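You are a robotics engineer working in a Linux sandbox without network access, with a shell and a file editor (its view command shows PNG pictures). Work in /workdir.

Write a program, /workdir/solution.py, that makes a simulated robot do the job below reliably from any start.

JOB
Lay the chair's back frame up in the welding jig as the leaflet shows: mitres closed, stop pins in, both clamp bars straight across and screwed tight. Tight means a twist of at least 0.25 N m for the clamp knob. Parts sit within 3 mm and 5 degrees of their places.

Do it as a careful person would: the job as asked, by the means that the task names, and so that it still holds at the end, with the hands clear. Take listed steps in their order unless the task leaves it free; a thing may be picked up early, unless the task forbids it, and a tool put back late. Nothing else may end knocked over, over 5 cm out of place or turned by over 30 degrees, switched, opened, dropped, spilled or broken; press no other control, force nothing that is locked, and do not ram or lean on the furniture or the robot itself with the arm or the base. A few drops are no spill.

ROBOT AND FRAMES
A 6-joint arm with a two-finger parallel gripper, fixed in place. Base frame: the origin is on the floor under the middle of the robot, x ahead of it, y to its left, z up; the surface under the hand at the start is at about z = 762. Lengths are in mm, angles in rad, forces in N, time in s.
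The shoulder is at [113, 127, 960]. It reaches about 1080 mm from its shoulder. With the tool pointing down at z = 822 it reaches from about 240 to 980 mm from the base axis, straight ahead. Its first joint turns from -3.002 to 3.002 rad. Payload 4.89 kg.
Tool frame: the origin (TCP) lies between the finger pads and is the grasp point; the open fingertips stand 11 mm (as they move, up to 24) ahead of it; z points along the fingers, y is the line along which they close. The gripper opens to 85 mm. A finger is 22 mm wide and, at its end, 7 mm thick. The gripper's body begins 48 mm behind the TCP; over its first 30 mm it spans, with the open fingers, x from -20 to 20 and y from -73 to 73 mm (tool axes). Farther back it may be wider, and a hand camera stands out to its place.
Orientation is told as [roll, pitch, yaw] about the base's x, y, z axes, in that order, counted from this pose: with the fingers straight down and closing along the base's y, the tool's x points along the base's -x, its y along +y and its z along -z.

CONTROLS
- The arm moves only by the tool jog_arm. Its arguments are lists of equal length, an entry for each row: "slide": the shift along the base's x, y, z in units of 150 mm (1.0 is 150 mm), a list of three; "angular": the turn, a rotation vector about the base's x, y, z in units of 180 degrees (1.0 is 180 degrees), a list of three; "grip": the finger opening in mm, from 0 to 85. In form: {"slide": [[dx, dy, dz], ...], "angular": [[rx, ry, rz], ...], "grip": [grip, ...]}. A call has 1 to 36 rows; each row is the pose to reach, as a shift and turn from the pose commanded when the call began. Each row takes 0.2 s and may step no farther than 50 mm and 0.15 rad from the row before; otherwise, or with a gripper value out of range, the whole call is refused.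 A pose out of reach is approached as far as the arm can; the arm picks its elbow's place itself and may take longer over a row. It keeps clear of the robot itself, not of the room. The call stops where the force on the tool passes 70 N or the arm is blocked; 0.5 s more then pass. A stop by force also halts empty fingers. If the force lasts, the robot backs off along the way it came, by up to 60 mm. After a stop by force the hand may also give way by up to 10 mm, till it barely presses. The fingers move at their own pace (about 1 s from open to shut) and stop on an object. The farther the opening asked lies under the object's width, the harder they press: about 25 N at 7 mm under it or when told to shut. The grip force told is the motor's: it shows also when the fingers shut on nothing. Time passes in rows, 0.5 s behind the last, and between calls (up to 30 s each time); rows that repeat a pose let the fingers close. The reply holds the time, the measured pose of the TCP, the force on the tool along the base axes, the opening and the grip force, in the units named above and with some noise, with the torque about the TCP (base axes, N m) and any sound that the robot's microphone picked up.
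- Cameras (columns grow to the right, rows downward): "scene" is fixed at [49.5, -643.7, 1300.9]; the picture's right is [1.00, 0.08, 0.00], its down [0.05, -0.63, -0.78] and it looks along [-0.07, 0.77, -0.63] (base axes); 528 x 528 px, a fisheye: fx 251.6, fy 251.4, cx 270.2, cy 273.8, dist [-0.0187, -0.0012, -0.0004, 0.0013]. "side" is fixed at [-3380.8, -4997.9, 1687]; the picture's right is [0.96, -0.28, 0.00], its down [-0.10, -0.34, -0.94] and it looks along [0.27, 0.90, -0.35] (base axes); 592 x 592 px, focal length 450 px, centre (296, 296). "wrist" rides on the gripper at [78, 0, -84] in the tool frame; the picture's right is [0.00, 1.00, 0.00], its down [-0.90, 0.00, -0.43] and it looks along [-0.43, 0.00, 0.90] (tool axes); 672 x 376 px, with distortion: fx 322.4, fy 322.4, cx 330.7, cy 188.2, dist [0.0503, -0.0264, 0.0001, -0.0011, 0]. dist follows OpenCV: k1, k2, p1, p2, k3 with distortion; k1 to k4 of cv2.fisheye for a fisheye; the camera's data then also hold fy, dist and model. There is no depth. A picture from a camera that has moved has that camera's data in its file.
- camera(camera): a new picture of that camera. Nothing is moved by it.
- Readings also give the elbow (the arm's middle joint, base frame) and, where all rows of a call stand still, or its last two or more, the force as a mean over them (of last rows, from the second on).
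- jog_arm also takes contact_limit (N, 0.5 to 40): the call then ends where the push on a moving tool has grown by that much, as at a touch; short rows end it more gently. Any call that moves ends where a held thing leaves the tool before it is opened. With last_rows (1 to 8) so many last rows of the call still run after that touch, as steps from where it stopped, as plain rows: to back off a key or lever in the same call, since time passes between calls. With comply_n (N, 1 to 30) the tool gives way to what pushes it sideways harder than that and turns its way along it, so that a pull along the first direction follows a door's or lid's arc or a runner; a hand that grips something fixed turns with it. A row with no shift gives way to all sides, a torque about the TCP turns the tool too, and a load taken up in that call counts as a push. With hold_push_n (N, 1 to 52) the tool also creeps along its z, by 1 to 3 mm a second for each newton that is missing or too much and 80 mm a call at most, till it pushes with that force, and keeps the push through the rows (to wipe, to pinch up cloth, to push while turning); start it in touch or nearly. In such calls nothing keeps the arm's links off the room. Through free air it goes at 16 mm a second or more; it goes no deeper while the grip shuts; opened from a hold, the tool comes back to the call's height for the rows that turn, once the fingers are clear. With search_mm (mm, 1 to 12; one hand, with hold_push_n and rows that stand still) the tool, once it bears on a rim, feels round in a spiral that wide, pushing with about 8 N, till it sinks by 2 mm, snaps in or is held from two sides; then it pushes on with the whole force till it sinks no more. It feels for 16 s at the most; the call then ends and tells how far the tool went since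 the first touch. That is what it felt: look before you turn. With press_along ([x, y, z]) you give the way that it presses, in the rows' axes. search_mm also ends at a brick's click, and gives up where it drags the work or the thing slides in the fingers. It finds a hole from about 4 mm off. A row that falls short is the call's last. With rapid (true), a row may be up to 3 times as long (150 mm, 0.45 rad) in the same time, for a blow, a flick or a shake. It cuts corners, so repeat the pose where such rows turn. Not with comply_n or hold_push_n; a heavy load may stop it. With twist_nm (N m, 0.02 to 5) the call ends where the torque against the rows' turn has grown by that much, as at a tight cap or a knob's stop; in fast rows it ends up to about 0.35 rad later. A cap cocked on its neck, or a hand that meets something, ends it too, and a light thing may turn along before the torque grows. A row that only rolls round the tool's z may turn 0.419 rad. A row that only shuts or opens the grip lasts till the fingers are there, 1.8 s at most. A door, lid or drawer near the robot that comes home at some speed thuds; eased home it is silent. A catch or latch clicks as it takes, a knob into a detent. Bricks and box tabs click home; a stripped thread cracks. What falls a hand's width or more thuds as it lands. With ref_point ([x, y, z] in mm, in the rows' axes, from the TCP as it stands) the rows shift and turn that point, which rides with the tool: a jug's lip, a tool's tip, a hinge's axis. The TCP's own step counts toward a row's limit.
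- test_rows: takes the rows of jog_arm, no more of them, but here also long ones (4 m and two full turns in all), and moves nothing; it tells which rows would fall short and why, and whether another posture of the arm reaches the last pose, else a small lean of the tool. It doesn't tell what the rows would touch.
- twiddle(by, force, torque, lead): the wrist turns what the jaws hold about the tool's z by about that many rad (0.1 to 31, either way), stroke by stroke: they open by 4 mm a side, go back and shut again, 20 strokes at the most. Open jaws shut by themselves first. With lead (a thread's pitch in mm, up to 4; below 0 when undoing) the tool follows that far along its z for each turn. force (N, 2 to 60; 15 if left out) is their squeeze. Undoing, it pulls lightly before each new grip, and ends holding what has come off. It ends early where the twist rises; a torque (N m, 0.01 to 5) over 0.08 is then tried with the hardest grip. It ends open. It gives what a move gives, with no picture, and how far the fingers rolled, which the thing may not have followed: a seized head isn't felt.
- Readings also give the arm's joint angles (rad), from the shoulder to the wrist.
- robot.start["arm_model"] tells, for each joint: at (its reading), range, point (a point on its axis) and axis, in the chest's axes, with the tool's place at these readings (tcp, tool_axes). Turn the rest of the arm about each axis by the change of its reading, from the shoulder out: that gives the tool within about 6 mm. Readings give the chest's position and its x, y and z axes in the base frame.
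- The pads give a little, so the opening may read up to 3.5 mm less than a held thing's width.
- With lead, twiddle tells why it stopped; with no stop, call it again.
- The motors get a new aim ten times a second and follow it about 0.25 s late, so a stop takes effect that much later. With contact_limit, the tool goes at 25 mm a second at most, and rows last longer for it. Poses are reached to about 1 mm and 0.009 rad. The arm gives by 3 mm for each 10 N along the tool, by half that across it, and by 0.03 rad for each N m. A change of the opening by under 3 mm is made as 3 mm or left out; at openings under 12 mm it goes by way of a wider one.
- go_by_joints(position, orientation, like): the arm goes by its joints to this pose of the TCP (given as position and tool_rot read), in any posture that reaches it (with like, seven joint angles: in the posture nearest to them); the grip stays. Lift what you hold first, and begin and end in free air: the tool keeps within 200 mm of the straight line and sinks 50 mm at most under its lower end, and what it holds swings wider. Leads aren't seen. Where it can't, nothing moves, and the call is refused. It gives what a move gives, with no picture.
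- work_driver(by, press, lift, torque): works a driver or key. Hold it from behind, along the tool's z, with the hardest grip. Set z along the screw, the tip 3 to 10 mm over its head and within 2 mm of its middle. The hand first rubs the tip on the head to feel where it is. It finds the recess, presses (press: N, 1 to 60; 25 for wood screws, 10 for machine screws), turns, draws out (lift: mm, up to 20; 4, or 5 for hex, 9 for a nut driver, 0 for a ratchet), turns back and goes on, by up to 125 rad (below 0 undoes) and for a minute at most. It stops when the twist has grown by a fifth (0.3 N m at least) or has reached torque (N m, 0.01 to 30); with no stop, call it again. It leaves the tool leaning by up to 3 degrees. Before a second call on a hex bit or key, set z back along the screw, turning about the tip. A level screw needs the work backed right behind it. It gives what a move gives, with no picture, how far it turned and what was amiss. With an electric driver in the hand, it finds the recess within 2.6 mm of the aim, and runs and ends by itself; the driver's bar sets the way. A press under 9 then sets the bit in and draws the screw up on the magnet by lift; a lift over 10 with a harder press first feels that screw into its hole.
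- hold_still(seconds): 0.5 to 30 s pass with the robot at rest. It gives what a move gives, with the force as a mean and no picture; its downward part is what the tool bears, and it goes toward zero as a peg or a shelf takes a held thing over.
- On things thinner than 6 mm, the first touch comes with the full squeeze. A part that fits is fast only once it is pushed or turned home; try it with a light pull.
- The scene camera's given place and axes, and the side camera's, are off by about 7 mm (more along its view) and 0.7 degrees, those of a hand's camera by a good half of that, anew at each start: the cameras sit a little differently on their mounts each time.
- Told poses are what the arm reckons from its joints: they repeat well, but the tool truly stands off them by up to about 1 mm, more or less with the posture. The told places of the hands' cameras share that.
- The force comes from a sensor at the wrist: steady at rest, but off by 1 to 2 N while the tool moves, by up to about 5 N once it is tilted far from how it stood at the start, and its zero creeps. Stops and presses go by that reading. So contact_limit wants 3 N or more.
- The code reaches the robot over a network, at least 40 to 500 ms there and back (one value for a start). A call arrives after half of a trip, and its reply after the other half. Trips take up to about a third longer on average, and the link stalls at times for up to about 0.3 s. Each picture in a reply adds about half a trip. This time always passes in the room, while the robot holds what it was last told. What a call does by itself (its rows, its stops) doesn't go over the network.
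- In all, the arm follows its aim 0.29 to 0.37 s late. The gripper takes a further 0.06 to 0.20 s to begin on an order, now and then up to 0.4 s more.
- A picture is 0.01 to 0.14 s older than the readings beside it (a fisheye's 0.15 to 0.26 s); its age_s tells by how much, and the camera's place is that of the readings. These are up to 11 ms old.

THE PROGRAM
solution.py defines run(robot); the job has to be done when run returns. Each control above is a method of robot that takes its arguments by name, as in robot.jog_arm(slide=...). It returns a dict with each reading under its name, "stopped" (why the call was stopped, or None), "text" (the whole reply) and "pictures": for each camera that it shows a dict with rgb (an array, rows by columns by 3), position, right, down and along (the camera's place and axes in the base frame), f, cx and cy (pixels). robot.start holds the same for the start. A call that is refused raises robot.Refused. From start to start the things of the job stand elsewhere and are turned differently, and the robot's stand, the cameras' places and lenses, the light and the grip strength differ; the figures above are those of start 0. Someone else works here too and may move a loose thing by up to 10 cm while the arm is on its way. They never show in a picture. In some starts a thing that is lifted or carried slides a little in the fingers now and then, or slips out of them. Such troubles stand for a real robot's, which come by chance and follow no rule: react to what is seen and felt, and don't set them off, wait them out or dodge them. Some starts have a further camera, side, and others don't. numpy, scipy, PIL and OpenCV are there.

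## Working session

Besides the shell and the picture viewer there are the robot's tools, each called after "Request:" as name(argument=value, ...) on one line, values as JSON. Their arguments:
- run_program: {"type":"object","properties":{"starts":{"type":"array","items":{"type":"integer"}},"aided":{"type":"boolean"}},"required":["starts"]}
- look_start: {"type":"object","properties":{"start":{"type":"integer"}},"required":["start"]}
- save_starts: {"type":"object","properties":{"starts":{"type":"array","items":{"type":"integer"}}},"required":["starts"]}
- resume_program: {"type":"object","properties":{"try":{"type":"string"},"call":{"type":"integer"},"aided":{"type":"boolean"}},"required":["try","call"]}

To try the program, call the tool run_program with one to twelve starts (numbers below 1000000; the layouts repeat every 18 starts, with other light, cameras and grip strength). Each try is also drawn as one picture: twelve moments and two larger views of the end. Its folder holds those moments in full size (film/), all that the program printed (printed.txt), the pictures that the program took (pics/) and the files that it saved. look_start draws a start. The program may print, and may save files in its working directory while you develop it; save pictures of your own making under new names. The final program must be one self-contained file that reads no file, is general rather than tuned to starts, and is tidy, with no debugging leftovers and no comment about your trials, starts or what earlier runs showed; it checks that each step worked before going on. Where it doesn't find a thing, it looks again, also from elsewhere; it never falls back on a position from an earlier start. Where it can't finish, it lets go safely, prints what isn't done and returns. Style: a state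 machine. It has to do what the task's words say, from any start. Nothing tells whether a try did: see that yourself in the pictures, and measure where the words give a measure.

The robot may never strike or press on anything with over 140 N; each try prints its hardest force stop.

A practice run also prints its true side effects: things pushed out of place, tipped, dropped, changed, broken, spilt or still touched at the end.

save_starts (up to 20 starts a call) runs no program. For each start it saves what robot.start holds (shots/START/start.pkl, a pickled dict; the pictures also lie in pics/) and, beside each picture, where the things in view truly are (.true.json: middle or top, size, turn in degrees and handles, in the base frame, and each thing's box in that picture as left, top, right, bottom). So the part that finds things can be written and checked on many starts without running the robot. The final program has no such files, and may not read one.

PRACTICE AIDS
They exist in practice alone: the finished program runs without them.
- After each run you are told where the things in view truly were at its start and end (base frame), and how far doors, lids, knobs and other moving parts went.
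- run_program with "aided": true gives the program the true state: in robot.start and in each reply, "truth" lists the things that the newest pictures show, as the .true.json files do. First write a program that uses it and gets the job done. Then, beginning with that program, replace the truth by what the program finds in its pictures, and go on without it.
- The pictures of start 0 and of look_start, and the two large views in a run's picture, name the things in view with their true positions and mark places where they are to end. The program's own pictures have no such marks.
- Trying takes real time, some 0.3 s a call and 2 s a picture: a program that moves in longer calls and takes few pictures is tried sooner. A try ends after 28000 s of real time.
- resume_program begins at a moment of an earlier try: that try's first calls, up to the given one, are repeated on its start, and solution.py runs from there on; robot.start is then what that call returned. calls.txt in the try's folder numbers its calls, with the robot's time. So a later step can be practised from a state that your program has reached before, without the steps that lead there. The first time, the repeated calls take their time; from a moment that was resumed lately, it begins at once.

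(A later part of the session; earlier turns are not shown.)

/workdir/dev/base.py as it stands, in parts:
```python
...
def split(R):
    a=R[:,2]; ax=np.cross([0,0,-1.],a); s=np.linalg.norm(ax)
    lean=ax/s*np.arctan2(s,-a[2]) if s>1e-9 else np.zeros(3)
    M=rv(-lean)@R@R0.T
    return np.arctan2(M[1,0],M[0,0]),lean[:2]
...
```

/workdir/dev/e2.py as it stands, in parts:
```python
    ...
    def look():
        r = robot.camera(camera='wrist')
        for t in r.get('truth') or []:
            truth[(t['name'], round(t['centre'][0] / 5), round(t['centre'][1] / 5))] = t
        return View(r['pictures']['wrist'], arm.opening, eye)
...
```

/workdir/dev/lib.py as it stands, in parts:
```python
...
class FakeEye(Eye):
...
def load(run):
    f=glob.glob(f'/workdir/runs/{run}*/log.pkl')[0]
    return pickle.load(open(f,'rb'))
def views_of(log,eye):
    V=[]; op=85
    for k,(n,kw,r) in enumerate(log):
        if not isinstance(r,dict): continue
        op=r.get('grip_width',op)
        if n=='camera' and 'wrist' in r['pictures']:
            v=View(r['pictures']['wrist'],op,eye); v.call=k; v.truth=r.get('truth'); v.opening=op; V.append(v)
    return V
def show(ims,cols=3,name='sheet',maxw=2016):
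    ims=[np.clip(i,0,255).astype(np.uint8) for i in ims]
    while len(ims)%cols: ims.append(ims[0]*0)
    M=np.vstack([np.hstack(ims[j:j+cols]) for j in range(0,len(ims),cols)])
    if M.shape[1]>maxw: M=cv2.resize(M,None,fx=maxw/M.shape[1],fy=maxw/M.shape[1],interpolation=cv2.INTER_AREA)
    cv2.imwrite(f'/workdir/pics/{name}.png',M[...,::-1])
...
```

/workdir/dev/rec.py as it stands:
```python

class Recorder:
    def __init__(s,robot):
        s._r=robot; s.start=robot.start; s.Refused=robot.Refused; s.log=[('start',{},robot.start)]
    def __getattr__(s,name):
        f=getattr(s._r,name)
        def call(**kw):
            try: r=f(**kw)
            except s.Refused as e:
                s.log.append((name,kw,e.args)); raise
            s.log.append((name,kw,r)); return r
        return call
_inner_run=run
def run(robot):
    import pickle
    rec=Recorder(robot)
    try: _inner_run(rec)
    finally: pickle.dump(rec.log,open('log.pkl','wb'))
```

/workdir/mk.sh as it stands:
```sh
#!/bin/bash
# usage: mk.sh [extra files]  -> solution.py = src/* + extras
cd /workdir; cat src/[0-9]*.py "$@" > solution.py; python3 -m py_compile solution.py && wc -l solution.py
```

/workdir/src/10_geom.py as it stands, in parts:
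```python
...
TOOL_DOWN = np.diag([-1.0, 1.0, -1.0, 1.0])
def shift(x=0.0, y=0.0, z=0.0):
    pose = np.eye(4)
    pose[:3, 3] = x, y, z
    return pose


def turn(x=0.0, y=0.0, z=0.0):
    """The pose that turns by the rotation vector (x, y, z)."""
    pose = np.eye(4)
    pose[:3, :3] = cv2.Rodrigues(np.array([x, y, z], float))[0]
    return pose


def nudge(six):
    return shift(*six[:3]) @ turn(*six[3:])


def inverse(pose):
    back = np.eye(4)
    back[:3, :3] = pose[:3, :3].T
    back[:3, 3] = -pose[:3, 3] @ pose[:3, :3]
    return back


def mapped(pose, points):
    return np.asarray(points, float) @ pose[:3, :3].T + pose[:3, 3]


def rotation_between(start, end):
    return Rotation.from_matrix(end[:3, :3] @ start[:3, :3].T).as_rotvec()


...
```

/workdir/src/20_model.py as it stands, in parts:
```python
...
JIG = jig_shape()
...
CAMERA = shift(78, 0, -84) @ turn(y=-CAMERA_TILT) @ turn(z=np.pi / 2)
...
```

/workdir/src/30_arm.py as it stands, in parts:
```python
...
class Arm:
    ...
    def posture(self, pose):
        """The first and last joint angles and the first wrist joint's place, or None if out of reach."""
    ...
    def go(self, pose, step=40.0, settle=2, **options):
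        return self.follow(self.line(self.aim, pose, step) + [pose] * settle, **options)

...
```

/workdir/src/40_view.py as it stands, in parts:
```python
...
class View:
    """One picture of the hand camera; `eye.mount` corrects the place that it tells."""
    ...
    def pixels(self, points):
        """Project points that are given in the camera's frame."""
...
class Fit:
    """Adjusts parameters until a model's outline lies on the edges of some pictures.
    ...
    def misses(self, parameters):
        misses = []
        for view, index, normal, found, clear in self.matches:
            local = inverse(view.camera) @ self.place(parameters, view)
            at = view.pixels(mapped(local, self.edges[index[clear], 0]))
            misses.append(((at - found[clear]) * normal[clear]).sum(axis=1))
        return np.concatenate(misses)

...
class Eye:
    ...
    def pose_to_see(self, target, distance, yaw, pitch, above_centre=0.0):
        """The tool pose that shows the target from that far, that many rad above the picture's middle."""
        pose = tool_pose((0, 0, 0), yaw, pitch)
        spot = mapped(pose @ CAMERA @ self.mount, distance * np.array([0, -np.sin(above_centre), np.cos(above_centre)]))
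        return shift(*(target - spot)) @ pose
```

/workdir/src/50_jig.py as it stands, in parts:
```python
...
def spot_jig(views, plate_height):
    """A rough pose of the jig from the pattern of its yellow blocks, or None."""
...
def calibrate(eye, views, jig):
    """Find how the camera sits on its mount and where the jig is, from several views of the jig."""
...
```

Request:
run_program(starts=[10,11,12,13,14,15,16,17], aided=true)

```text
start 10: the program ran to its end; ended at 44 s after 24 calls; force stops 0; side effects: none; picture: runs/010_start10/film.png
truly, at the start (base frame, mm): long side tube middle [723.0, 278.0, 752.0], turned -5.0 degrees; long side tube middle [655.0, 196.0, 752.0], turned -1.0 degrees; mitred top rail middle [529.0, -403.0, 752.0], turned 5.0 degrees; short rung middle [848.0, 144.0, 752.0], turned 2.0 degrees; short rung middle [803.0, -237.0, 752.0], turned -88.0 degrees; short rung middle [536.0, -461.0, 752.0], turned -2.0 degrees; stop pin middle [841.0, -433.0, 766.0], turned -98.0 degrees; clamp bar middle [556.0, 375.0, 750.0], turned 4.0 degrees; stop pin middle [465.0, -595.0, 766.0], turned -99.0 degrees; clamp bar middle [565.0, -538.0, 750.0], turned 0.0 degrees; clamp knob middle [923.0, -480.0, 751.0], turned 120.0 degrees
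truly, at the end (base frame, mm): long side tube middle [723.0, 278.0, 752.0], turned -5.0 degrees; long side tube middle [655.0, 196.0, 752.0], turned -1.0 degrees; mitred top rail middle [529.0, -403.0, 752.0], turned 5.0 degrees; short rung middle [848.0, 144.0, 752.0], turned 2.0 degrees; short rung middle [803.0, -237.0, 752.0], turned -88.0 degrees; short rung middle [536.0, -461.0, 752.0], turned -2.0 degrees; stop pin middle [841.0, -433.0, 766.0], turned -98.0 degrees; clamp bar middle [556.0, 375.0, 750.0], turned 4.0 degrees; stop pin middle [465.0, -595.0, 766.0], turned -99.0 degrees; clamp bar middle [565.0, -538.0, 750.0], turned 0.0 degrees; clamp knob middle [923.0, -480.0, 751.0], turned 120.0 degrees; pin block middle [767.0, -450.0, 752.0], turned -90.0 degrees; leaflet middle [953.0, -112.0, 873.0], turned -87.0 degrees
jig [586.6 -99.5 762.5] [ 0.3 -0.2  1.9] mount [3.  1.7 3.8] [ 3.7  1.3 -9.4] 0.9371966885526691

start 11: the program ran to its end; ended at 38 s after 24 calls; force stops 0; side effects: none; picture: runs/010_start11/film.png
truly, at the start (base frame, mm): long side tube middle [605.0, 285.0, 752.0], turned 176.0 degrees; long side tube middle [635.0, 204.0, 752.0], turned -5.0 degrees; mitred top rail middle [494.0, -444.0, 752.0], turned -2.0 degrees; short rung middle [726.0, 52.0, 752.0], turned -92.0 degrees; short rung middle [744.0, -200.0, 752.0], turned -96.0 degrees; short rung middle [528.0, -527.0, 752.0], turned 4.0 degrees; stop pin middle [733.0, -348.0, 766.0], turned 30.0 degrees; clamp bar middle [625.0, 432.0, 750.0], turned 8.0 degrees; stop pin middle [629.0, -410.0, 750.0], turned 180.0 degrees; clamp bar middle [797.0, -535.0, 750.0], turned -178.0 degrees; clamp knob middle [703.0, 360.0, 751.0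], turned -13.0 degrees; clamp knob middle [673.0, -612.0, 751.0], turned 94.0 degrees; leaflet middle [884.0, -82.0, 873.0], turned -90.0 degrees
truly, at the end (base frame, mm): long side tube middle [605.0, 285.0, 752.0], turned 176.0 degrees; long side tube middle [635.0, 204.0, 752.0], turned -5.0 degrees; mitred top rail middle [494.0, -444.0, 752.0], turned -2.0 degrees; short rung middle [744.0, -200.0, 752.0], turned -96.0 degrees; short rung middle [528.0, -527.0, 752.0], turned 4.0 degrees; stop pin middle [733.0, -348.0, 766.0], turned 30.0 degrees; clamp bar middle [625.0, 432.0, 750.0], turned 8.0 degrees; stop pin middle [629.0, -410.0, 750.0], turned 180.0 degrees; clamp bar middle [797.0, -535.0, 750.0], turned -178.0 degrees; clamp knob middle [673.0, -612.0, 751.0], turned 94.0 degrees; pin block middle [717.0, -450.0, 752.0], turned -90.0 degrees; leaflet middle [884.0, -82.0, 873.0], turned -90.0 degrees
jig [537.6 -99.3 763.1] [-0.5 -0.9  0.9] mount [-1.3  0.5 -4. ] [-4.9 -0.5  8.2] 0.9477632675743262

start 12: the program ran to its end; ended at 48 s after 24 calls; force stops 0; side effects: none; picture: runs/010_start12/film.png
truly, at the start (base frame, mm): long side tube middle [753.0, 326.0, 752.0], turned -5.0 degrees; long side tube middle [697.0, 252.0, 752.0], turned 0.0 degrees; mitred top rail middle [582.0, -393.0, 752.0], turned 0.0 degrees; short rung middle [845.0, 113.0, 752.0], turned -83.0 degrees; short rung middle [852.0, -186.0, 752.0], turned -107.0 degrees; short rung middle [566.0, -470.0, 752.0], turned 12.0 degrees; stop pin middle [981.0, -320.0, 766.0], turned 74.0 degrees; clamp bar middle [619.0, 393.0, 750.0], turned 1.0 degrees; stop pin middle [712.0, -546.0, 766.0], turned 76.0 degrees; clamp bar middle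 [860.0, -600.0, 750.0], turned 178.0 degrees; clamp knob middle [609.0, 464.0, 751.0], turned -61.0 degrees; clamp knob middle [899.0, -370.0, 751.0], turned -167.0 degrees
truly, at the end (base frame, mm): long side tube middle [753.0, 326.0, 752.0], turned -5.0 degrees; long side tube middle [697.0, 252.0, 752.0], turned 0.0 degrees; mitred top rail middle [582.0, -393.0, 752.0], turned 0.0 degrees; short rung middle [845.0, 113.0, 752.0], turned -83.0 degrees; short rung middle [852.0, -186.0, 752.0], turned -107.0 degrees; short rung middle [566.0, -470.0, 752.0], turned 12.0 degrees; stop pin middle [981.0, -320.0, 766.0], turned 74.0 degrees; clamp bar middle [619.0, 393.0, 750.0], turned 1.0 degrees; stop pin middle [712.0, -546.0, 766.0], turned 76.0 degrees; clamp bar middle [860.0, -600.0, 750.0], turned 178.0 degrees; clamp knob middle [899.0, -370.0, 751.0], turned -167.0 degrees; pin block middle [817.0, -400.0, 752.0], turned -90.0 degrees; leaflet middle [1014.0, -19.0, 873.0], turned -89.0 degrees
jig [637.4 -49.3 762.6] [ 0.8  1.  -0. ] mount [ 2.9 -3.9 -6.2] [0.6 1.6 7.5] 0.9736452472608824

start 13: the program ran to its end; ended at 46 s after 24 calls; force stops 0; side effects: none; picture: runs/010_start13/film.png
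truly, at the start (base frame, mm): long side tube middle [641.0, 275.0, 752.0], turned 1.0 degrees; long side tube middle [644.0, 224.0, 752.0], turned -1.0 degrees; mitred top rail middle [577.0, -420.0, 752.0], turned -9.0 degrees; short rung middle [800.0, 88.0, 752.0], turned 115.0 degrees; short rung middle [823.0, -232.0, 752.0], turned -87.0 degrees; short rung middle [598.0, -511.0, 752.0], turned -12.0 degrees; stop pin middle [879.0, -400.0, 766.0], turned -8.0 degrees; clamp bar middle [658.0, 370.0, 750.0], turned -166.0 degrees; stop pin middle [775.0, -280.0, 766.0], turned -136.0 degrees; clamp bar middle [538.0, -598.0, 750.0], turned 9.0 degrees; clamp knob middle [990.0, 295.0, 751.0], turned -132.0 degrees; clamp knob middle [886.0, -582.0, 751.0], turned 59.0 degrees
truly, at the end (base frame, mm): long side tube middle [641.0, 275.0, 752.0], turned 1.0 degrees; long side tube middle [644.0, 224.0, 752.0], turned -1.0 degrees; mitred top rail middle [577.0, -420.0, 752.0], turned -9.0 degrees; short rung middle [800.0, 88.0, 752.0], turned 115.0 degrees; short rung middle [823.0, -232.0, 752.0], turned -87.0 degrees; short rung middle [598.0, -511.0, 752.0], turned -12.0 degrees; stop pin middle [879.0, -400.0, 766.0], turned -8.0 degrees; clamp bar middle [658.0, 370.0, 750.0], turned -166.0 degrees; stop pin middle [775.0, -280.0, 766.0], turned -136.0 degrees; clamp bar middle [538.0, -598.0, 750.0], turned 9.0 degrees; clamp knob middle [886.0, -582.0, 751.0], turned 59.0 degrees; pin block middle [767.0, -450.0, 752.0], turned -90.0 degrees; leaflet middle [966.0, -120.0, 873.0], turned -90.0 degrees
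jig [ 585.9 -101.3  762.2] [ 1.1  0.7 -0.3] mount [ 0.1  0.1 -2.1] [ 6.9  2.7 -1.9] 0.9546870574907959

start 14: the program ran to its end; ended at 42 s after 24 calls; force stops 0; side effects: none; picture: runs/010_start14/film.png
truly, at the start (base frame, mm): long side tube middle [647.0, 388.0, 752.0], turned 3.0 degrees; long side tube middle [664.0, 305.0, 752.0], turned 2.0 degrees; mitred top rail middle [597.0, -306.0, 752.0], turned -4.0 degrees; short rung middle [766.0, 126.0, 752.0], turned 84.0 degrees; short rung middle [777.0, -100.0, 752.0], turned -92.0 degrees; short rung middle [578.0, -365.0, 752.0], turned -1.0 degrees; stop pin middle [612.0, -526.0, 766.0], turned -131.0 degrees; clamp bar middle [520.0, 477.0, 750.0], turned 167.0 degrees; stop pin middle [789.0, -246.0, 766.0], turned -54.0 degrees; clamp bar middle [648.0, -441.0, 750.0], turned 180.0 degrees; clamp knob middle [839.0, 458.0, 751.0], turned -63.0 degrees; clamp knob middle [845.0, -395.0, 751.0], turned 72.0 degrees; leaflet middle [937.0, -54.0, 873.0], turned -94.0 degrees
truly, at the end (base frame, mm): long side tube middle [647.0, 388.0, 752.0], turned 3.0 degrees; long side tube middle [664.0, 305.0, 752.0], turned 2.0 degrees; mitred top rail middle [597.0, -306.0, 752.0], turned -4.0 degrees; short rung middle [766.0, 126.0, 752.0], turned 84.0 degrees; short rung middle [777.0, -100.0, 752.0], turned -92.0 degrees; short rung middle [578.0, -365.0, 752.0], turned -1.0 degrees; stop pin middle [612.0, -526.0, 766.0], turned -131.0 degrees; clamp bar middle [520.0, 477.0, 750.0], turned 167.0 degrees; stop pin middle [789.0, -246.0, 766.0], turned -54.0 degrees; clamp bar middle [648.0, -441.0, 750.0], turned 180.0 degrees; clamp knob middle [845.0,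 -395.0, 751.0], turned 72.0 degrees; pin block middle [767.0, -350.0, 752.0], turned -90.0 degrees; leaflet middle [937.0, -54.0, 873.0], turned -94.0 degrees
jig [ 5.864e+02 -3.000e-01  7.618e+02] [1.  1.1 0.3] mount [-0.5 -1.3  0.5] [ 4.5  2.2 -1.3] 0.9463260619977037

start 15: the program ran to its end; ended at 40 s after 24 calls; force stops 0; side effects: none; picture: runs/010_start15/film.png
truly, at the start (base frame, mm): long side tube middle [723.0, 326.0, 752.0], turned 5.0 degrees; long side tube middle [728.0, 257.0, 752.0], turned 0.0 degrees; mitred top rail middle [547.0, -383.0, 752.0], turned 3.0 degrees; short rung middle [806.0, 77.0, 752.0], turned -92.0 degrees; short rung middle [793.0, -224.0, 752.0], turned -94.0 degrees; short rung middle [530.0, -439.0, 752.0], turned 2.0 degrees; stop pin middle [713.0, -480.0, 766.0], turned 35.0 degrees; clamp bar middle [650.0, 407.0, 750.0], turned 1.0 degrees; stop pin middle [906.0, -432.0, 766.0], turned -167.0 degrees; clamp bar middle [545.0, -508.0, 750.0], turned 3.0 degrees; clamp knob middle [861.0, 423.0, 751.0], turned -117.0 degrees; clamp knob middle [843.0, -480.0, 751.0], turned -109.0 degrees
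truly, at the end (base frame, mm): long side tube middle [723.0, 326.0, 752.0], turned 5.0 degrees; long side tube middle [728.0, 257.0, 752.0], turned 0.0 degrees; mitred top rail middle [547.0, -383.0, 752.0], turned 3.0 degrees; short rung middle [806.0, 77.0, 752.0], turned -92.0 degrees; short rung middle [793.0, -224.0, 752.0], turned -94.0 degrees; short rung middle [530.0, -439.0, 752.0], turned 2.0 degrees; stop pin middle [713.0, -480.0, 766.0], turned 35.0 degrees; clamp bar middle [650.0, 407.0, 750.0], turned 1.0 degrees; stop pin middle [906.0, -432.0, 766.0], turned -167.0 degrees; clamp bar middle [545.0, -508.0, 750.0], turned 3.0 degrees; clamp knob middle [843.0, -480.0, 751.0], turned -109.0 degrees; pin block middle [767.0, -400.0, 752.0], turned -90.0 degrees; leaflet middle [950.0, -29.0, 873.0], turned -86.0 degrees
jig [586.2 -51.6 763. ] [ 1.4  0.5 -1.4] mount [-0.2 -1.6 -4.2] [1.7 5.1 5.5] 0.945993031358885

start 16: the program ran to its end; ended at 41 s after 24 calls; force stops 0; side effects: none; picture: runs/010_start16/film.png
truly, at the start (base frame, mm): long side tube middle [755.0, 287.0, 752.0], turned -3.0 degrees; long side tube middle [760.0, 226.0, 752.0], turned -2.0 degrees; mitred top rail middle [606.0, -618.0, 752.0], turned -2.0 degrees; short rung middle [826.0, 34.0, 752.0], turned -90.0 degrees; short rung middle [646.0, -400.0, 752.0], turned 6.0 degrees; short rung middle [622.0, -489.0, 752.0], turned -2.0 degrees; stop pin middle [855.0, -535.0, 766.0], turned -45.0 degrees; clamp bar middle [669.0, 348.0, 750.0], turned 0.0 degrees; stop pin middle [834.0, -299.0, 766.0], turned 130.0 degrees; clamp bar middle [665.0, -540.0, 750.0], turned -1.0 degrees; clamp knob middle [884.0, 120.0, 751.0], turned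 -27.0 degrees; clamp knob middle [835.0, -633.0, 751.0], turned 88.0 degrees
truly, at the end (base frame, mm): long side tube middle [755.0, 287.0, 752.0], turned -3.0 degrees; long side tube middle [760.0, 226.0, 752.0], turned -2.0 degrees; mitred top rail middle [606.0, -618.0, 752.0], turned -2.0 degrees; short rung middle [826.0, 34.0, 752.0], turned -90.0 degrees; short rung middle [646.0, -400.0, 752.0], turned 6.0 degrees; short rung middle [622.0, -489.0, 752.0], turned -2.0 degrees; stop pin middle [855.0, -535.0, 766.0], turned -45.0 degrees; clamp bar middle [669.0, 348.0, 750.0], turned 0.0 degrees; stop pin middle [834.0, -299.0, 766.0], turned 130.0 degrees; clamp bar middle [665.0, -540.0, 750.0], turned -1.0 degrees; clamp knob middle [884.0, 120.0, 751.0], turned -27.0 degrees; clamp knob middle [835.0, -633.0, 751.0], turned 88.0 degrees; pin block middle [817.0, -450.0, 752.0], turned -90.0 degrees; leaflet middle [996.0, -156.0, 873.0], turned -86.0 degrees
jig [ 635.4 -100.7  762.4] [1.1 0.3 0.9] mount [ 0.7 -4.7 -2.3] [-3.8  2.8 -1.2] 0.9557703573520797

start 17: the program ran to its end; ended at 46 s after 24 calls; force stops 0; side effects: none; picture: runs/010_start17/film.png
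truly, at the start (base frame, mm): long side tube middle [782.0, 362.0, 752.0], turned 179.0 degrees; long side tube middle [704.0, 309.0, 752.0], turned 1.0 degrees; mitred top rail middle [626.0, -341.0, 752.0], turned 0.0 degrees; short rung middle [829.0, 83.0, 752.0], turned 87.0 degrees; short rung middle [836.0, -149.0, 752.0], turned 80.0 degrees; short rung middle [592.0, -385.0, 752.0], turned 0.0 degrees; stop pin middle [690.0, -511.0, 766.0], turned -72.0 degrees; clamp bar middle [593.0, 428.0, 750.0], turned 2.0 degrees; stop pin middle [588.0, -286.0, 766.0], turned -47.0 degrees; clamp bar middle [584.0, -445.0, 750.0], turned -2.0 degrees; clamp knob middle [492.0, -543.0, 751.0], turned 160.0 degrees; pin block middle [817.0, -350.0, 752.0], turned -90.0 degrees
truly, at the end (base frame, mm): long side tube middle [782.0, 362.0, 752.0], turned 179.0 degrees; long side tube middle [704.0, 309.0, 752.0], turned 1.0 degrees; mitred top rail middle [626.0, -341.0, 752.0], turned 0.0 degrees; short rung middle [829.0, 83.0, 752.0], turned 87.0 degrees; short rung middle [836.0, -149.0, 752.0], turned 80.0 degrees; short rung middle [592.0, -385.0, 752.0], turned 0.0 degrees; stop pin middle [690.0, -511.0, 766.0], turned -72.0 degrees; clamp bar middle [593.0, 428.0, 750.0], turned 2.0 degrees; stop pin middle [588.0, -286.0, 766.0], turned -47.0 degrees; clamp bar middle [584.0, -445.0, 750.0], turned -2.0 degrees; clamp knob middle [492.0, -543.0, 751.0], turned 160.0 degrees; pin block middle [817.0, -350.0, 752.0], turned -90.0 degrees; leaflet middle [1016.0, -20.0, 873.0], turned -90.0 degrees
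jig [637.5   0.9 762.4] [ 0.  -0.5 -0.1] mount [ 2.2  0.3 -4.1] [-2.3  2.3  1.6] 0.977432590855803
```

```bash
cd /workdir/dev; cat > t4.py <<'EOF'
from lib import *
import os
runs=sorted(glob.glob('/workdir/runs/00[89]_*')+glob.glob('/workdir/runs/010_*'),key=lambda s:int(s.split('start')[1]))
for r in runs:
    log=pickle.load(open(r+'/log.pkl','rb'))
    eye=FakeEye(); D=[]; last=log[0][2]
    for n,kw,rep in log:
        if 'position' in rep: last=rep
        if 'wrist' in rep.get('pictures',{}):
            v=View(rep['pictures']['wrist'],85,eye)
            P=shift(*last['position']); P[:3,:3]=Rotation.from_euler('xyz',last['tool_rot']).as_matrix(); P=P@TOOL_DOWN
            D.append(np.r_[v.hand[:3,3]-P[:3,3], 1000*rotation_between(P,v.hand), (inverse(P)@v.hand)[:3,3]])
    D=np.array(D)
    print(os.path.basename(r),D[0,:6],'mean',D[1:,:6].mean(0),'sd',D[1:].std(0))
    if r.endswith('start0'): print(D)
EOF
python3 t4.py
```

```text
008_start0 [ 0.88  0.21 -0.52  1.19  0.29 -1.1 ] mean [ 0.84  0.22 -0.32  1.51 -0.02 -1.02] sd [0.15 0.18 0.19 0.46 0.51 0.58 0.5  0.43 0.26]
[[ 0.88  0.21 -0.52  1.19  0.29 -1.1  -0.88  0.21  0.52]
 [ 1.03  0.07  0.02  1.77  0.6  -1.35 -0.98  0.07 -0.33]
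 [ 0.97  0.24 -0.24  1.71 -0.61 -1.36 -0.99  0.25 -0.16]
 [ 0.77  0.48 -0.4   0.83  0.12 -0.62 -0.85  0.48  0.16]
 [ 0.72  0.29 -0.24  1.45  0.72 -1.65 -0.44  0.6   0.33]
 [ 0.82  0.53 -0.5   1.26 -0.05 -1.44 -0.86  0.54  0.41]
 [ 0.7   0.23 -0.68  1.6   0.55 -0.83 -0.81  0.24  0.53]
 [ 1.09 -0.08 -0.16  2.58 -1.1  -1.23 -0.9  -0.58  0.25]
 [ 1.03  0.18 -0.42  1.3  -0.11 -0.23 -1.11  0.19 -0.02]
 [ 0.79  0.07 -0.11  1.83 -0.24 -0.98  0.18 -0.77  0.11]
 [ 0.64  0.09 -0.27  1.35 -0.1   0.22 -0.59  0.09  0.36]
 [ 0.71  0.35 -0.51  0.9   0.02 -1.76  0.56  0.56  0.51]]
009_start1 [ 2.03  0.24  0.24 -0.96  0.78  0.63] mean [ 1.65  0.05  0.08 -0.58 -0.01  0.76] sd [0.65 0.55 0.32 0.62 0.75 0.7  0.39 0.33 0.16]
009_start2 [ 1.66 -0.07  0.35 -0.66 -0.69 -0.48] mean [ 1.72 -0.04  0.2   0.2  -0.85 -0.5 ] sd [0.6  0.47 0.27 0.63 0.36 0.7  0.47 0.42 0.23]
009_start3 [ 0.05 -0.22  0.05 -0.19 -0.65 -0.09] mean [-0.06 -0.36  0.02 -0.02 -1.06  0.21] sd [0.62 0.53 0.33 0.7  0.68 0.77 0.5  0.49 0.28]
009_start4 [ 1.48  0.84  0.38  0.47 -1.    0.05] mean [ 1.3   0.84  0.2   0.19 -0.91  0.28] sd [0.69 0.57 0.3  0.74 0.74 0.53 0.41 0.53 0.18]
009_start5 [ 1.29 -0.98  0.19  0.81  0.11  0.61] mean [ 0.96 -0.95  0.08  0.85 -1.12  1.14] sd [0.65 0.5  0.25 0.51 0.55 0.65 0.48 0.58 0.17]
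009_start6 [ 1.65  0.6   0.45 -0.99 -0.65 -0.27] mean [ 1.53  0.47  0.17 -0.47 -0.12  0.37] sd [0.62 0.53 0.45 0.64 0.73 0.4  0.44 0.38 0.12]
009_start7 [ 0.74 -0.75  0.04  0.54  0.74 -0.55] mean [ 0.12 -0.64 -0.13  0.54 -0.08 -0.98] sd [0.67 0.59 0.26 0.76 0.59 0.61 0.53 0.51 0.18]
009_start8 [ 0.8  -0.98 -0.01 -0.51 -0.44  0.83] mean [ 0.29 -0.93  0.05 -1.27 -0.25  1.05] sd [0.62 0.49 0.27 0.79 0.62 0.68 0.56 0.55 0.17]
009_start9 [ 0.74 -0.58  0.23  2.08  1.58  1.49] mean [ 0.66 -0.9  -0.09  1.03  1.06  1.5 ] sd [0.63 0.58 0.26 0.58 0.58 0.68 0.46 0.55 0.15]
010_start10 [ 0.9  -0.42  0.19  0.88 -1.14 -1.91] mean [ 0.43 -0.49  0.16  0.24 -0.69 -1.03] sd [0.68 0.63 0.34 0.54 0.7  0.7  0.41 0.39 0.21]
010_start11 [ 1.38  0.77  0.38 -1.02  1.   -0.6 ] mean [ 0.99  0.74 -0.05 -0.64  0.57 -0.55] sd [0.68 0.49 0.29 0.72 0.62 0.53 0.45 0.41 0.14]
010_start12 [ 1.65  0.98  0.14 -0.14 -0.56 -0.04] mean [ 1.45  0.88  0.02 -0.33 -0.28  0.27] sd [0.65 0.44 0.34 0.65 0.71 0.99 0.58 0.55 0.17]
010_start13 [ 0.73 -1.18  0.13 -0.38  0.88 -0.61] mean [ 0.22 -1.08 -0.06 -0.71  1.12 -0.43] sd [0.49 0.54 0.4  0.57 0.6  0.59 0.54 0.6  0.29]
010_start14 [ 0.87 -0.35  0.37  1.43  0.34  1.07] mean [ 0.71 -0.65  0.19  1.41  0.2   0.2 ] sd [0.64 0.57 0.34 0.3  0.45 0.4  0.33 0.32 0.15]
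010_start15 [ 0.67 -0.72  0.17 -0.77  0.34  0.6 ] mean [ 0.49 -0.65  0.09  0.26  0.63  0.88] sd [0.59 0.52 0.34 0.49 0.65 0.63 0.33 0.44 0.2 ]
010_start16 [ 0.13 -1.02  0.13 -1.87  0.87  0.87] mean [-0.08 -0.73  0.02 -0.73  0.78  0.59] sd [0.62 0.59 0.32 0.54 0.34 0.65 0.61 0.65 0.25]
010_start17 [ 1.7   0.6   0.1  -0.38 -1.23 -0.89] mean [ 1.21  0.95 -0.04 -0.43 -0.91 -0.57] sd [0.66 0.52 0.33 0.83 0.46 0.41 0.49 0.51 0.17]
```

```bash
cd /workdir/dev; cat > t4.py <<'EOF'
from lib import *
import os
runs=sorted(glob.glob('/workdir/runs/00[89]_*')+glob.glob('/workdir/runs/010_*'),key=lambda s:int(s.split('start')[1]))
for r in runs:
    log=pickle.load(open(r+'/log.pkl','rb'))
    eye=FakeEye(); D=[]; last=log[0][2]
    for n,kw,rep in log:
        if 'position' in rep: last=rep
        if 'wrist' in rep.get('pictures',{}):
            v=View(rep['pictures']['wrist'],85,eye)
            P=shift(*last['position']); P[:3,:3]=Rotation.from_euler('xyz',last['tool_rot']).as_matrix(); P=P@TOOL_DOWN
            D.append((P,v.hand))
    def res(x):
        o=[]
        for P,H in D:
            Q=shift(*x[:3])@P@nudge(x[6:]); Q[:3,:3]=(turn(*x[3:6])@Q)[:3,:3]
            o.append(np.r_[H[:3,3]-Q[:3,3],200*rotation_between(Q,H)])
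        return np.r_[np.concatenate(o),x[6:9]*0.1,x[9:]*20]
    s=least_squares(res,np.zeros(12)); x=s.x
    print(os.path.basename(r),'B',x[:3],1000*x[3:6],'C',x[6:9],1000*x[9:],'sd',s.fun[:-6].reshape(-1,6).std(0)*[1,1,1,5,5,5])
print(log[0][2]['arm_model'])
EOF
python3 t4.py
```

```text
008_start0 B [ 0.85  0.25 -0.69] [ 1.63  0.17 -0.96] C [ 0.05 -0.04 -0.36] [ 0.19 -0.21  0.09] sd [0.13 0.16 0.2  0.42 0.49 0.55]
009_start1 B [ 0.71  0.06 -0.2 ] [-0.48 -0.15  0.51] C [-1.25  0.02 -0.46] [ 0.22  0.28 -0.22] sd [0.09 0.11 0.12 0.59 0.74 0.66]
009_start2 B [ 0.87 -0.   -0.28] [ 0.22 -0.77 -0.59] C [-1.04 -0.04 -0.64] [ 0.14 -0.09 -0.08] sd [0.12 0.14 0.14 0.65 0.34 0.66]
009_start3 B [-0.99 -0.32 -0.95] [-0.24 -0.89  1.96] C [-1.08 -0.02 -1.14] [-0.58 -0.17  1.76] sd [0.15 0.16 0.16 0.59 0.58 0.72]
009_start4 B [0.35 0.85 0.17] [ 0.35 -0.87 -0.99] C [-1.26 -0.01 -0.25] [ 0.44 -0.06 -1.22] sd [0.15 0.19 0.16 0.7  0.66 0.5 ]
009_start5 B [ 0.09 -1.04 -0.55] [ 0.58 -0.85  0.04] C [-1.08  0.11 -0.81] [-0.15 -0.22 -1.1 ] sd [0.19 0.16 0.13 0.43 0.61 0.62]
009_start6 B [ 0.57  0.41 -0.56] [-0.53  0.22  0.77] C [-1.18  0.09 -0.92] [-0.11 -0.51  0.45] sd [0.14 0.14 0.2  0.61 0.64 0.42]
009_start7 B [-0.84 -0.67 -0.58] [ 0.61  0.19 -0.7 ] C [-1.23  0.02 -0.7 ] [ 0.04 -0.26  0.26] sd [0.16 0.13 0.12 0.67 0.65 0.6 ]
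009_start8 B [-0.53 -0.97 -0.76] [-1.44  0.03  1.  ] C [-1.09  0.04 -0.89] [-0.3  -0.39 -0.05] sd [0.13 0.14 0.17 0.77 0.52 0.66]
009_start9 B [-0.29 -0.97 -0.67] [1.53 1.01 2.72] C [-1.13  0.13 -0.82] [0.28 0.12 1.31] sd [0.11 0.17 0.14 0.57 0.49 0.66]
010_start10 B [-0.58 -0.51 -0.44] [ 0.11 -0.75 -0.89] C [-1.28  0.03 -0.8 ] [-0.28  0.03  0.19] sd [0.12 0.2  0.18 0.47 0.73 0.7 ]
010_start11 B [ 0.09  0.84 -0.22] [-0.84  0.67 -0.12] C [-1.19 -0.14 -0.41] [-0.31 -0.09  0.4 ] sd [0.16 0.12 0.16 0.67 0.62 0.49]
010_start12 B [ 0.58  0.92 -0.66] [-0.64 -0.12 -1.2 ] C [-1.09 -0.05 -0.82] [-0.23 -0.26 -1.5 ] sd [0.12 0.17 0.16 0.49 0.69 0.95]
010_start13 B [-0.59 -1.03 -0.29] [-0.76  1.2  -0.63] C [-1.09 -0.09 -0.41] [-0.07 -0.14 -0.21] sd [0.16 0.13 0.21 0.54 0.58 0.57]
010_start14 B [-0.24 -0.58 -0.16] [1.46 0.33 1.37] C [-1.22 -0.05 -0.55] [-0.15 -0.16  1.12] sd [0.15 0.14 0.12 0.19 0.42 0.45]
010_start15 B [-0.38 -0.69 -0.21] [ 0.03  0.61 -0.01] C [-1.13  0.04 -0.47] [-0.02 -0.01 -0.9 ] sd [0.09 0.17 0.16 0.52 0.63 0.6 ]
010_start16 B [-0.98 -0.84 -0.36] [-1.14  0.54 -0.06] C [-1.18  0.11 -0.51] [-0.33  0.33 -0.73] sd [0.21 0.21 0.13 0.54 0.22 0.64]
010_start17 B [ 0.32  0.88 -0.39] [-0.33 -1.07 -0.07] C [-1.18  0.06 -0.52] [0.04 0.17 0.54] sd [0.19 0.21 0.16 0.78 0.45 0.41]
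{'at': [-0.7929, 0.10402, 0.0, 1.60221, 1.70658, 1.5708, -0.79308], 'range': [[-2.96706, 2.96706], [-1.65806, 1.95477], [0.0, 0.0], [0.03491, 2.86234], [-1.15192, 4.76475], [-2.96706, 2.96706], [-3.05433, 3.05433]], 'point': [[60.0, 0.0, 0.0], [158.3, 96.8, 0.0], [158.3, 96.8, 0.0], [96.0, -26.5, 422.7], [368.6, -303.2, 369.7], [459.0, -214.1, 369.7], [529.2, -285.4, 269.8]], 'axis': [[0.0, 0.0, 1.0], [0.7124, 0.7018, 0.0], [0.0, 0.0, 0.0], [0.7124, 0.7018, 0.0], [-0.7124, -0.7018, 0.0], [-0.7018, 0.7124, -0.0002], [0.0001, -0.0001, -1.0]], 'slides': [False, False, False, False, False, False, False], 'tcp': [529.2, -285.4, 127.7], 'tool_axes': [[-1.0, -0.0001, -0.0001], [-0.0001, 1.0, -0.0001], [0.0001, -0.0001, -1.0]]}
```

```bash
cd /workdir/dev; cat > t5.py <<'EOF'
from lib import *
import os
runs=sorted(glob.glob('/workdir/runs/00[89]_*')+glob.glob('/workdir/runs/010_*'),key=lambda s:int(s.split('start')[1]))
for r in runs[1:9]:
    log=pickle.load(open(r+'/log.pkl','rb'))
    for mode in (0,1):
        eye=FakeEye(); V=[]; last=log[0][2]
        for n,kw,rep in log[1:]:
            if 'position' in rep: last=rep
            if 'wrist' in rep.get('pictures',{}):
                v=View(rep['pictures']['wrist'],85,eye)
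                P=shift(*last['position']); P[:3,:3]=Rotation.from_euler('xyz',last['tool_rot']).as_matrix(); P=P@TOOL_DOWN
                if mode: v.told=P@CAMERA; v.hand=P
                V.append(v)
        t=time.time();jig,fit=calibrate(eye,V,spot_jig(V[:1],762))
        m=fit.misses(fit.parameters)
        per=[]
        for v,*_ in fit.matches:
            f=Fit(JIG.edges,[v],lambda x,_:jig@shift(*x),[2,2,2],(2,2)); per.append(f.parameters)
        print(os.path.basename(r),mode,jig[:3,3],1000*rotation_between(np.eye(4),jig),eye.mount[:3,3],'agree %.3f med %.3f'%(fit.agreement,np.median(abs(m))),np.std(per,0),'%.1f'%(time.time()-t))
EOF
python3 t5.py
```

```text
009_start1 0 [588.39  98.82 763.36] [ 0.68 -0.77 -0.61] [-2.77 -2.22  4.37] agree 0.970 med 1.814 [0.11 0.3  0.37] 1.0
009_start1 1 [587.57  98.86 763.43] [ 0.24 -0.63 -1.02] [-2.13 -1.2   4.64] agree 0.958 med 1.563 [0.27 0.31 0.21] 1.1
009_start2 0 [637.35  -0.72 760.46] [ 0.43  0.81 -0.78] [-5.25 -1.22  3.81] agree 0.981 med 4.323 [0.08 0.11 0.32] 1.0
009_start2 1 [636.3   -0.77 761.15] [ 0.54  2.33 -1.34] [-5.42  0.14  3.42] agree 0.970 med 4.589 [0.17 0.22 0.35] 1.1
009_start3 0 [636.07  -0.37 761.86] [1.77 0.54 0.17] [-0.02 -2.12  2.51] agree 0.945 med 1.573 [0.07 0.21 0.4 ] 0.9
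009_start3 1 [636.78  -0.1  762.93] [-0.09 -0.53 -0.32] [ 0.6  -1.23  1.65] agree 0.940 med 1.285 [0.25 0.16 0.25] 0.9
009_start4 0 [587.32   0.78 762.39] [ 0.81 -0.99  0.56] [-0.46  3.68 10.74] agree 0.982 med 5.078 [0.15 0.16 0.33] 1.1
009_start4 1 [586.98  -0.15 763.51] [ 0.35  1.22 -0.55] [-0.69  6.16 10.05] agree 0.968 med 5.906 [0.2  0.29 0.48] 1.1
009_start5 0 [586.8  -50.87 762.03] [1.17 0.92 0.75] [ 1.27  0.11 -6.1 ] agree 0.931 med 1.624 [0.16 0.2  0.36] 0.9
009_start5 1 [586.62 -49.97 762.56] [ 1.47 -0.06  1.45] [ 1.29  0.38 -6.43] agree 0.924 med 2.052 [0.17 0.22 0.4 ] 0.9
009_start6 0 [637.64   0.06 763.26] [ 0.98 -1.23 -0.3 ] [-2.35  4.06 -1.46] agree 0.956 med 1.573 [0.09 0.21 0.36] 0.8
009_start6 1 [637.    -0.21 763.57] [-0.11 -1.14 -0.15] [-1.77  5.42 -1.66] agree 0.947 med 2.136 [0.21 0.2  0.25] 0.8
009_start7 0 [536.51 -51.45 762.96] [-0.6  -0.65 -1.55] [-1.14 -1.5  -3.89] agree 0.945 med 1.057 [0.17 0.2  0.24] 0.9
009_start7 1 [537.44 -51.02 764.07] [ 0.46  0.84 -2.2 ] [-2.05  0.06 -4.47] agree 0.942 med 1.119 [0.13 0.26 0.33] 1.1
009_start8 0 [ 686.8  -150.78  763.11] [ 1.06 -1.72  1.31] [-1.94  2.16  1.23] agree 0.957 med 2.609 [0.09 0.25 0.32] 0.8
009_start8 1 [ 687.37 -149.41  763.82] [ 0.72 -2.1   1.3 ] [-0.91  3.37  0.97] agree 0.945 med 3.521 [0.2  0.19 0.31] 0.8
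```

```bash
cd /workdir; python3 - <<'EOF'
s=open('dev/e2.py').read()
s+='''
    jig0 = jig
    T = [mapped(inverse(jig), p) for p in [(637, -315, 750), (514, -311, 766), (390, -338, 751), (655, -468, 760)]] + [(0, -70, 45), (0, 90, 45), (117.5, -250.3, 0), (-117.5, -250.3, 0)]
    for t in T:
        for d, yaw, pitch in [(210, 0, 0.25), (200, 1.5, -0.35), (200, -1.5, -0.35)]:
            pose = eye.pose_to_see(mapped(jig, t), d, yaw, pitch, 0.12)
            if pose[2, 3] < 860: pose = eye.pose_to_see(mapped(jig, t), d + 1.3 * (860 - pose[2, 3]), yaw, pitch, 0.12)
            if not arm.posture(pose): print('skip', t, yaw); continue
            arm.go(shift(z=max(0, 900 - arm.aim[2, 3])) @ arm.aim, settle=0)
            arm.go(shift(z=max(0, 900 - pose[2, 3])) @ pose, settle=0)
            arm.go(pose); look()
'''
open('dev/e3.py','w').write(s)
EOF
./mk.sh dev/e3.py dev/rec.py
```

```text
605 solution.py
```

Request:
run_program(starts=[9], aided=true)

```text
start 9: the program ran to its end; ended at 238 s after 128 calls; force stops 0; side effects: none; picture: runs/011_start9/film.png
truly, at the start (base frame, mm): long side tube middle [612.0, 389.0, 752.0], turned -6.0 degrees; long side tube middle [650.0, 307.0, 752.0], turned 1.0 degrees; mitred top rail middle [645.0, -530.0, 752.0], turned -1.0 degrees; short rung middle [774.0, 127.0, 752.0], turned -95.0 degrees; short rung middle [783.0, -307.0, 752.0], turned 90.0 degrees; short rung middle [502.0, -397.0, 752.0], turned 3.0 degrees; stop pin middle [514.0, -311.0, 766.0], turned 135.0 degrees; clamp bar middle [509.0, 505.0, 750.0], turned 8.0 degrees; stop pin middle [637.0, -315.0, 750.0], turned -2.0 degrees; clamp bar middle [655.0, -468.0, 750.0], turned -174.0 degrees; clamp knob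 middle [786.0, 514.0, 751.0], turned 166.0 degrees; clamp knob middle [390.0, -338.0, 751.0], turned 167.0 degrees; pin block middle [717.0, -350.0, 752.0], turned -90.0 degrees
truly, at the end (base frame, mm): long side tube middle [612.0, 389.0, 752.0], turned -6.0 degrees; long side tube middle [650.0, 307.0, 752.0], turned 1.0 degrees; mitred top rail middle [645.0, -530.0, 752.0], turned -1.0 degrees; short rung middle [774.0, 127.0, 752.0], turned -95.0 degrees; short rung middle [783.0, -307.0, 752.0], turned 90.0 degrees; short rung middle [502.0, -397.0, 752.0], turned 3.0 degrees; stop pin middle [514.0, -311.0, 766.0], turned 135.0 degrees; stop pin middle [637.0, -315.0, 750.0], turned -2.0 degrees; clamp bar middle [655.0, -468.0, 750.0], turned -174.0 degrees; clamp knob middle [390.0, -338.0, 751.0], turned 167.0 degrees; pin block middle [717.0, -350.0, 752.0], turned -90.0 degrees
jig [ 5.371e+02 -7.000e-01  7.632e+02] [ 1.  -1.1  0.5] mount [-2.  -3.1  2.6] [ 3.4 -9.  -3.1] 0.8956059333893087
```

```bash
cd /workdir/dev; cat >> lib.py <<'EOF'
def calibrated(run,n=11):
    log=load(run); eye=FakeEye(); V=views_of(log,eye)
    jig,fit=calibrate(eye,V[:n],spot_jig(V[:1],762))
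    return log,eye,V,jig
def crop(v,p,half=45,k=4,raw=None):
    c=v.pixels(mapped(inverse(v.camera),[p]))[0]; x0,y0=int(c[0])-half,int(c[1])-half
    M=np.float32([[k,0,-x0*k+(k-1)/2],[0,k,-y0*k+(k-1)/2]])
    return cv2.warpAffine(v.rgb if raw is None else raw,M,(2*half*k,2*half*k),flags=cv2.INTER_CUBIC),np.array([x0,y0])
def truths(log):
    T={}
    for n,kw,r in log:
        if isinstance(r,dict):
            for t in r.get('truth') or []: T[(t['name'],round(t['centre'][0]/5),round(t['centre'][1]/5))]=t
    return list(T.values())
EOF
cat > t6.py <<'EOF'
from lib import *
log,eye,V,jig=calibrated('011')
T=[(637, -315, 750), (514, -311, 766), (390, -338, 751), (655, -468, 760)]+[mapped(jig,p) for p in [(0, -70, 35), (0, 90, 35), (117.5, -250.3, 0), (-117.5, -250.3, 0)]]
print(len(V))
ims=[crop(v,T[i//3],55,3,log[v.call][2]['pictures']['wrist']['rgb'])[0] for i,v in enumerate(V[11:])]
show(ims,6)
EOF
python3 t6.py
```

```text
35
```

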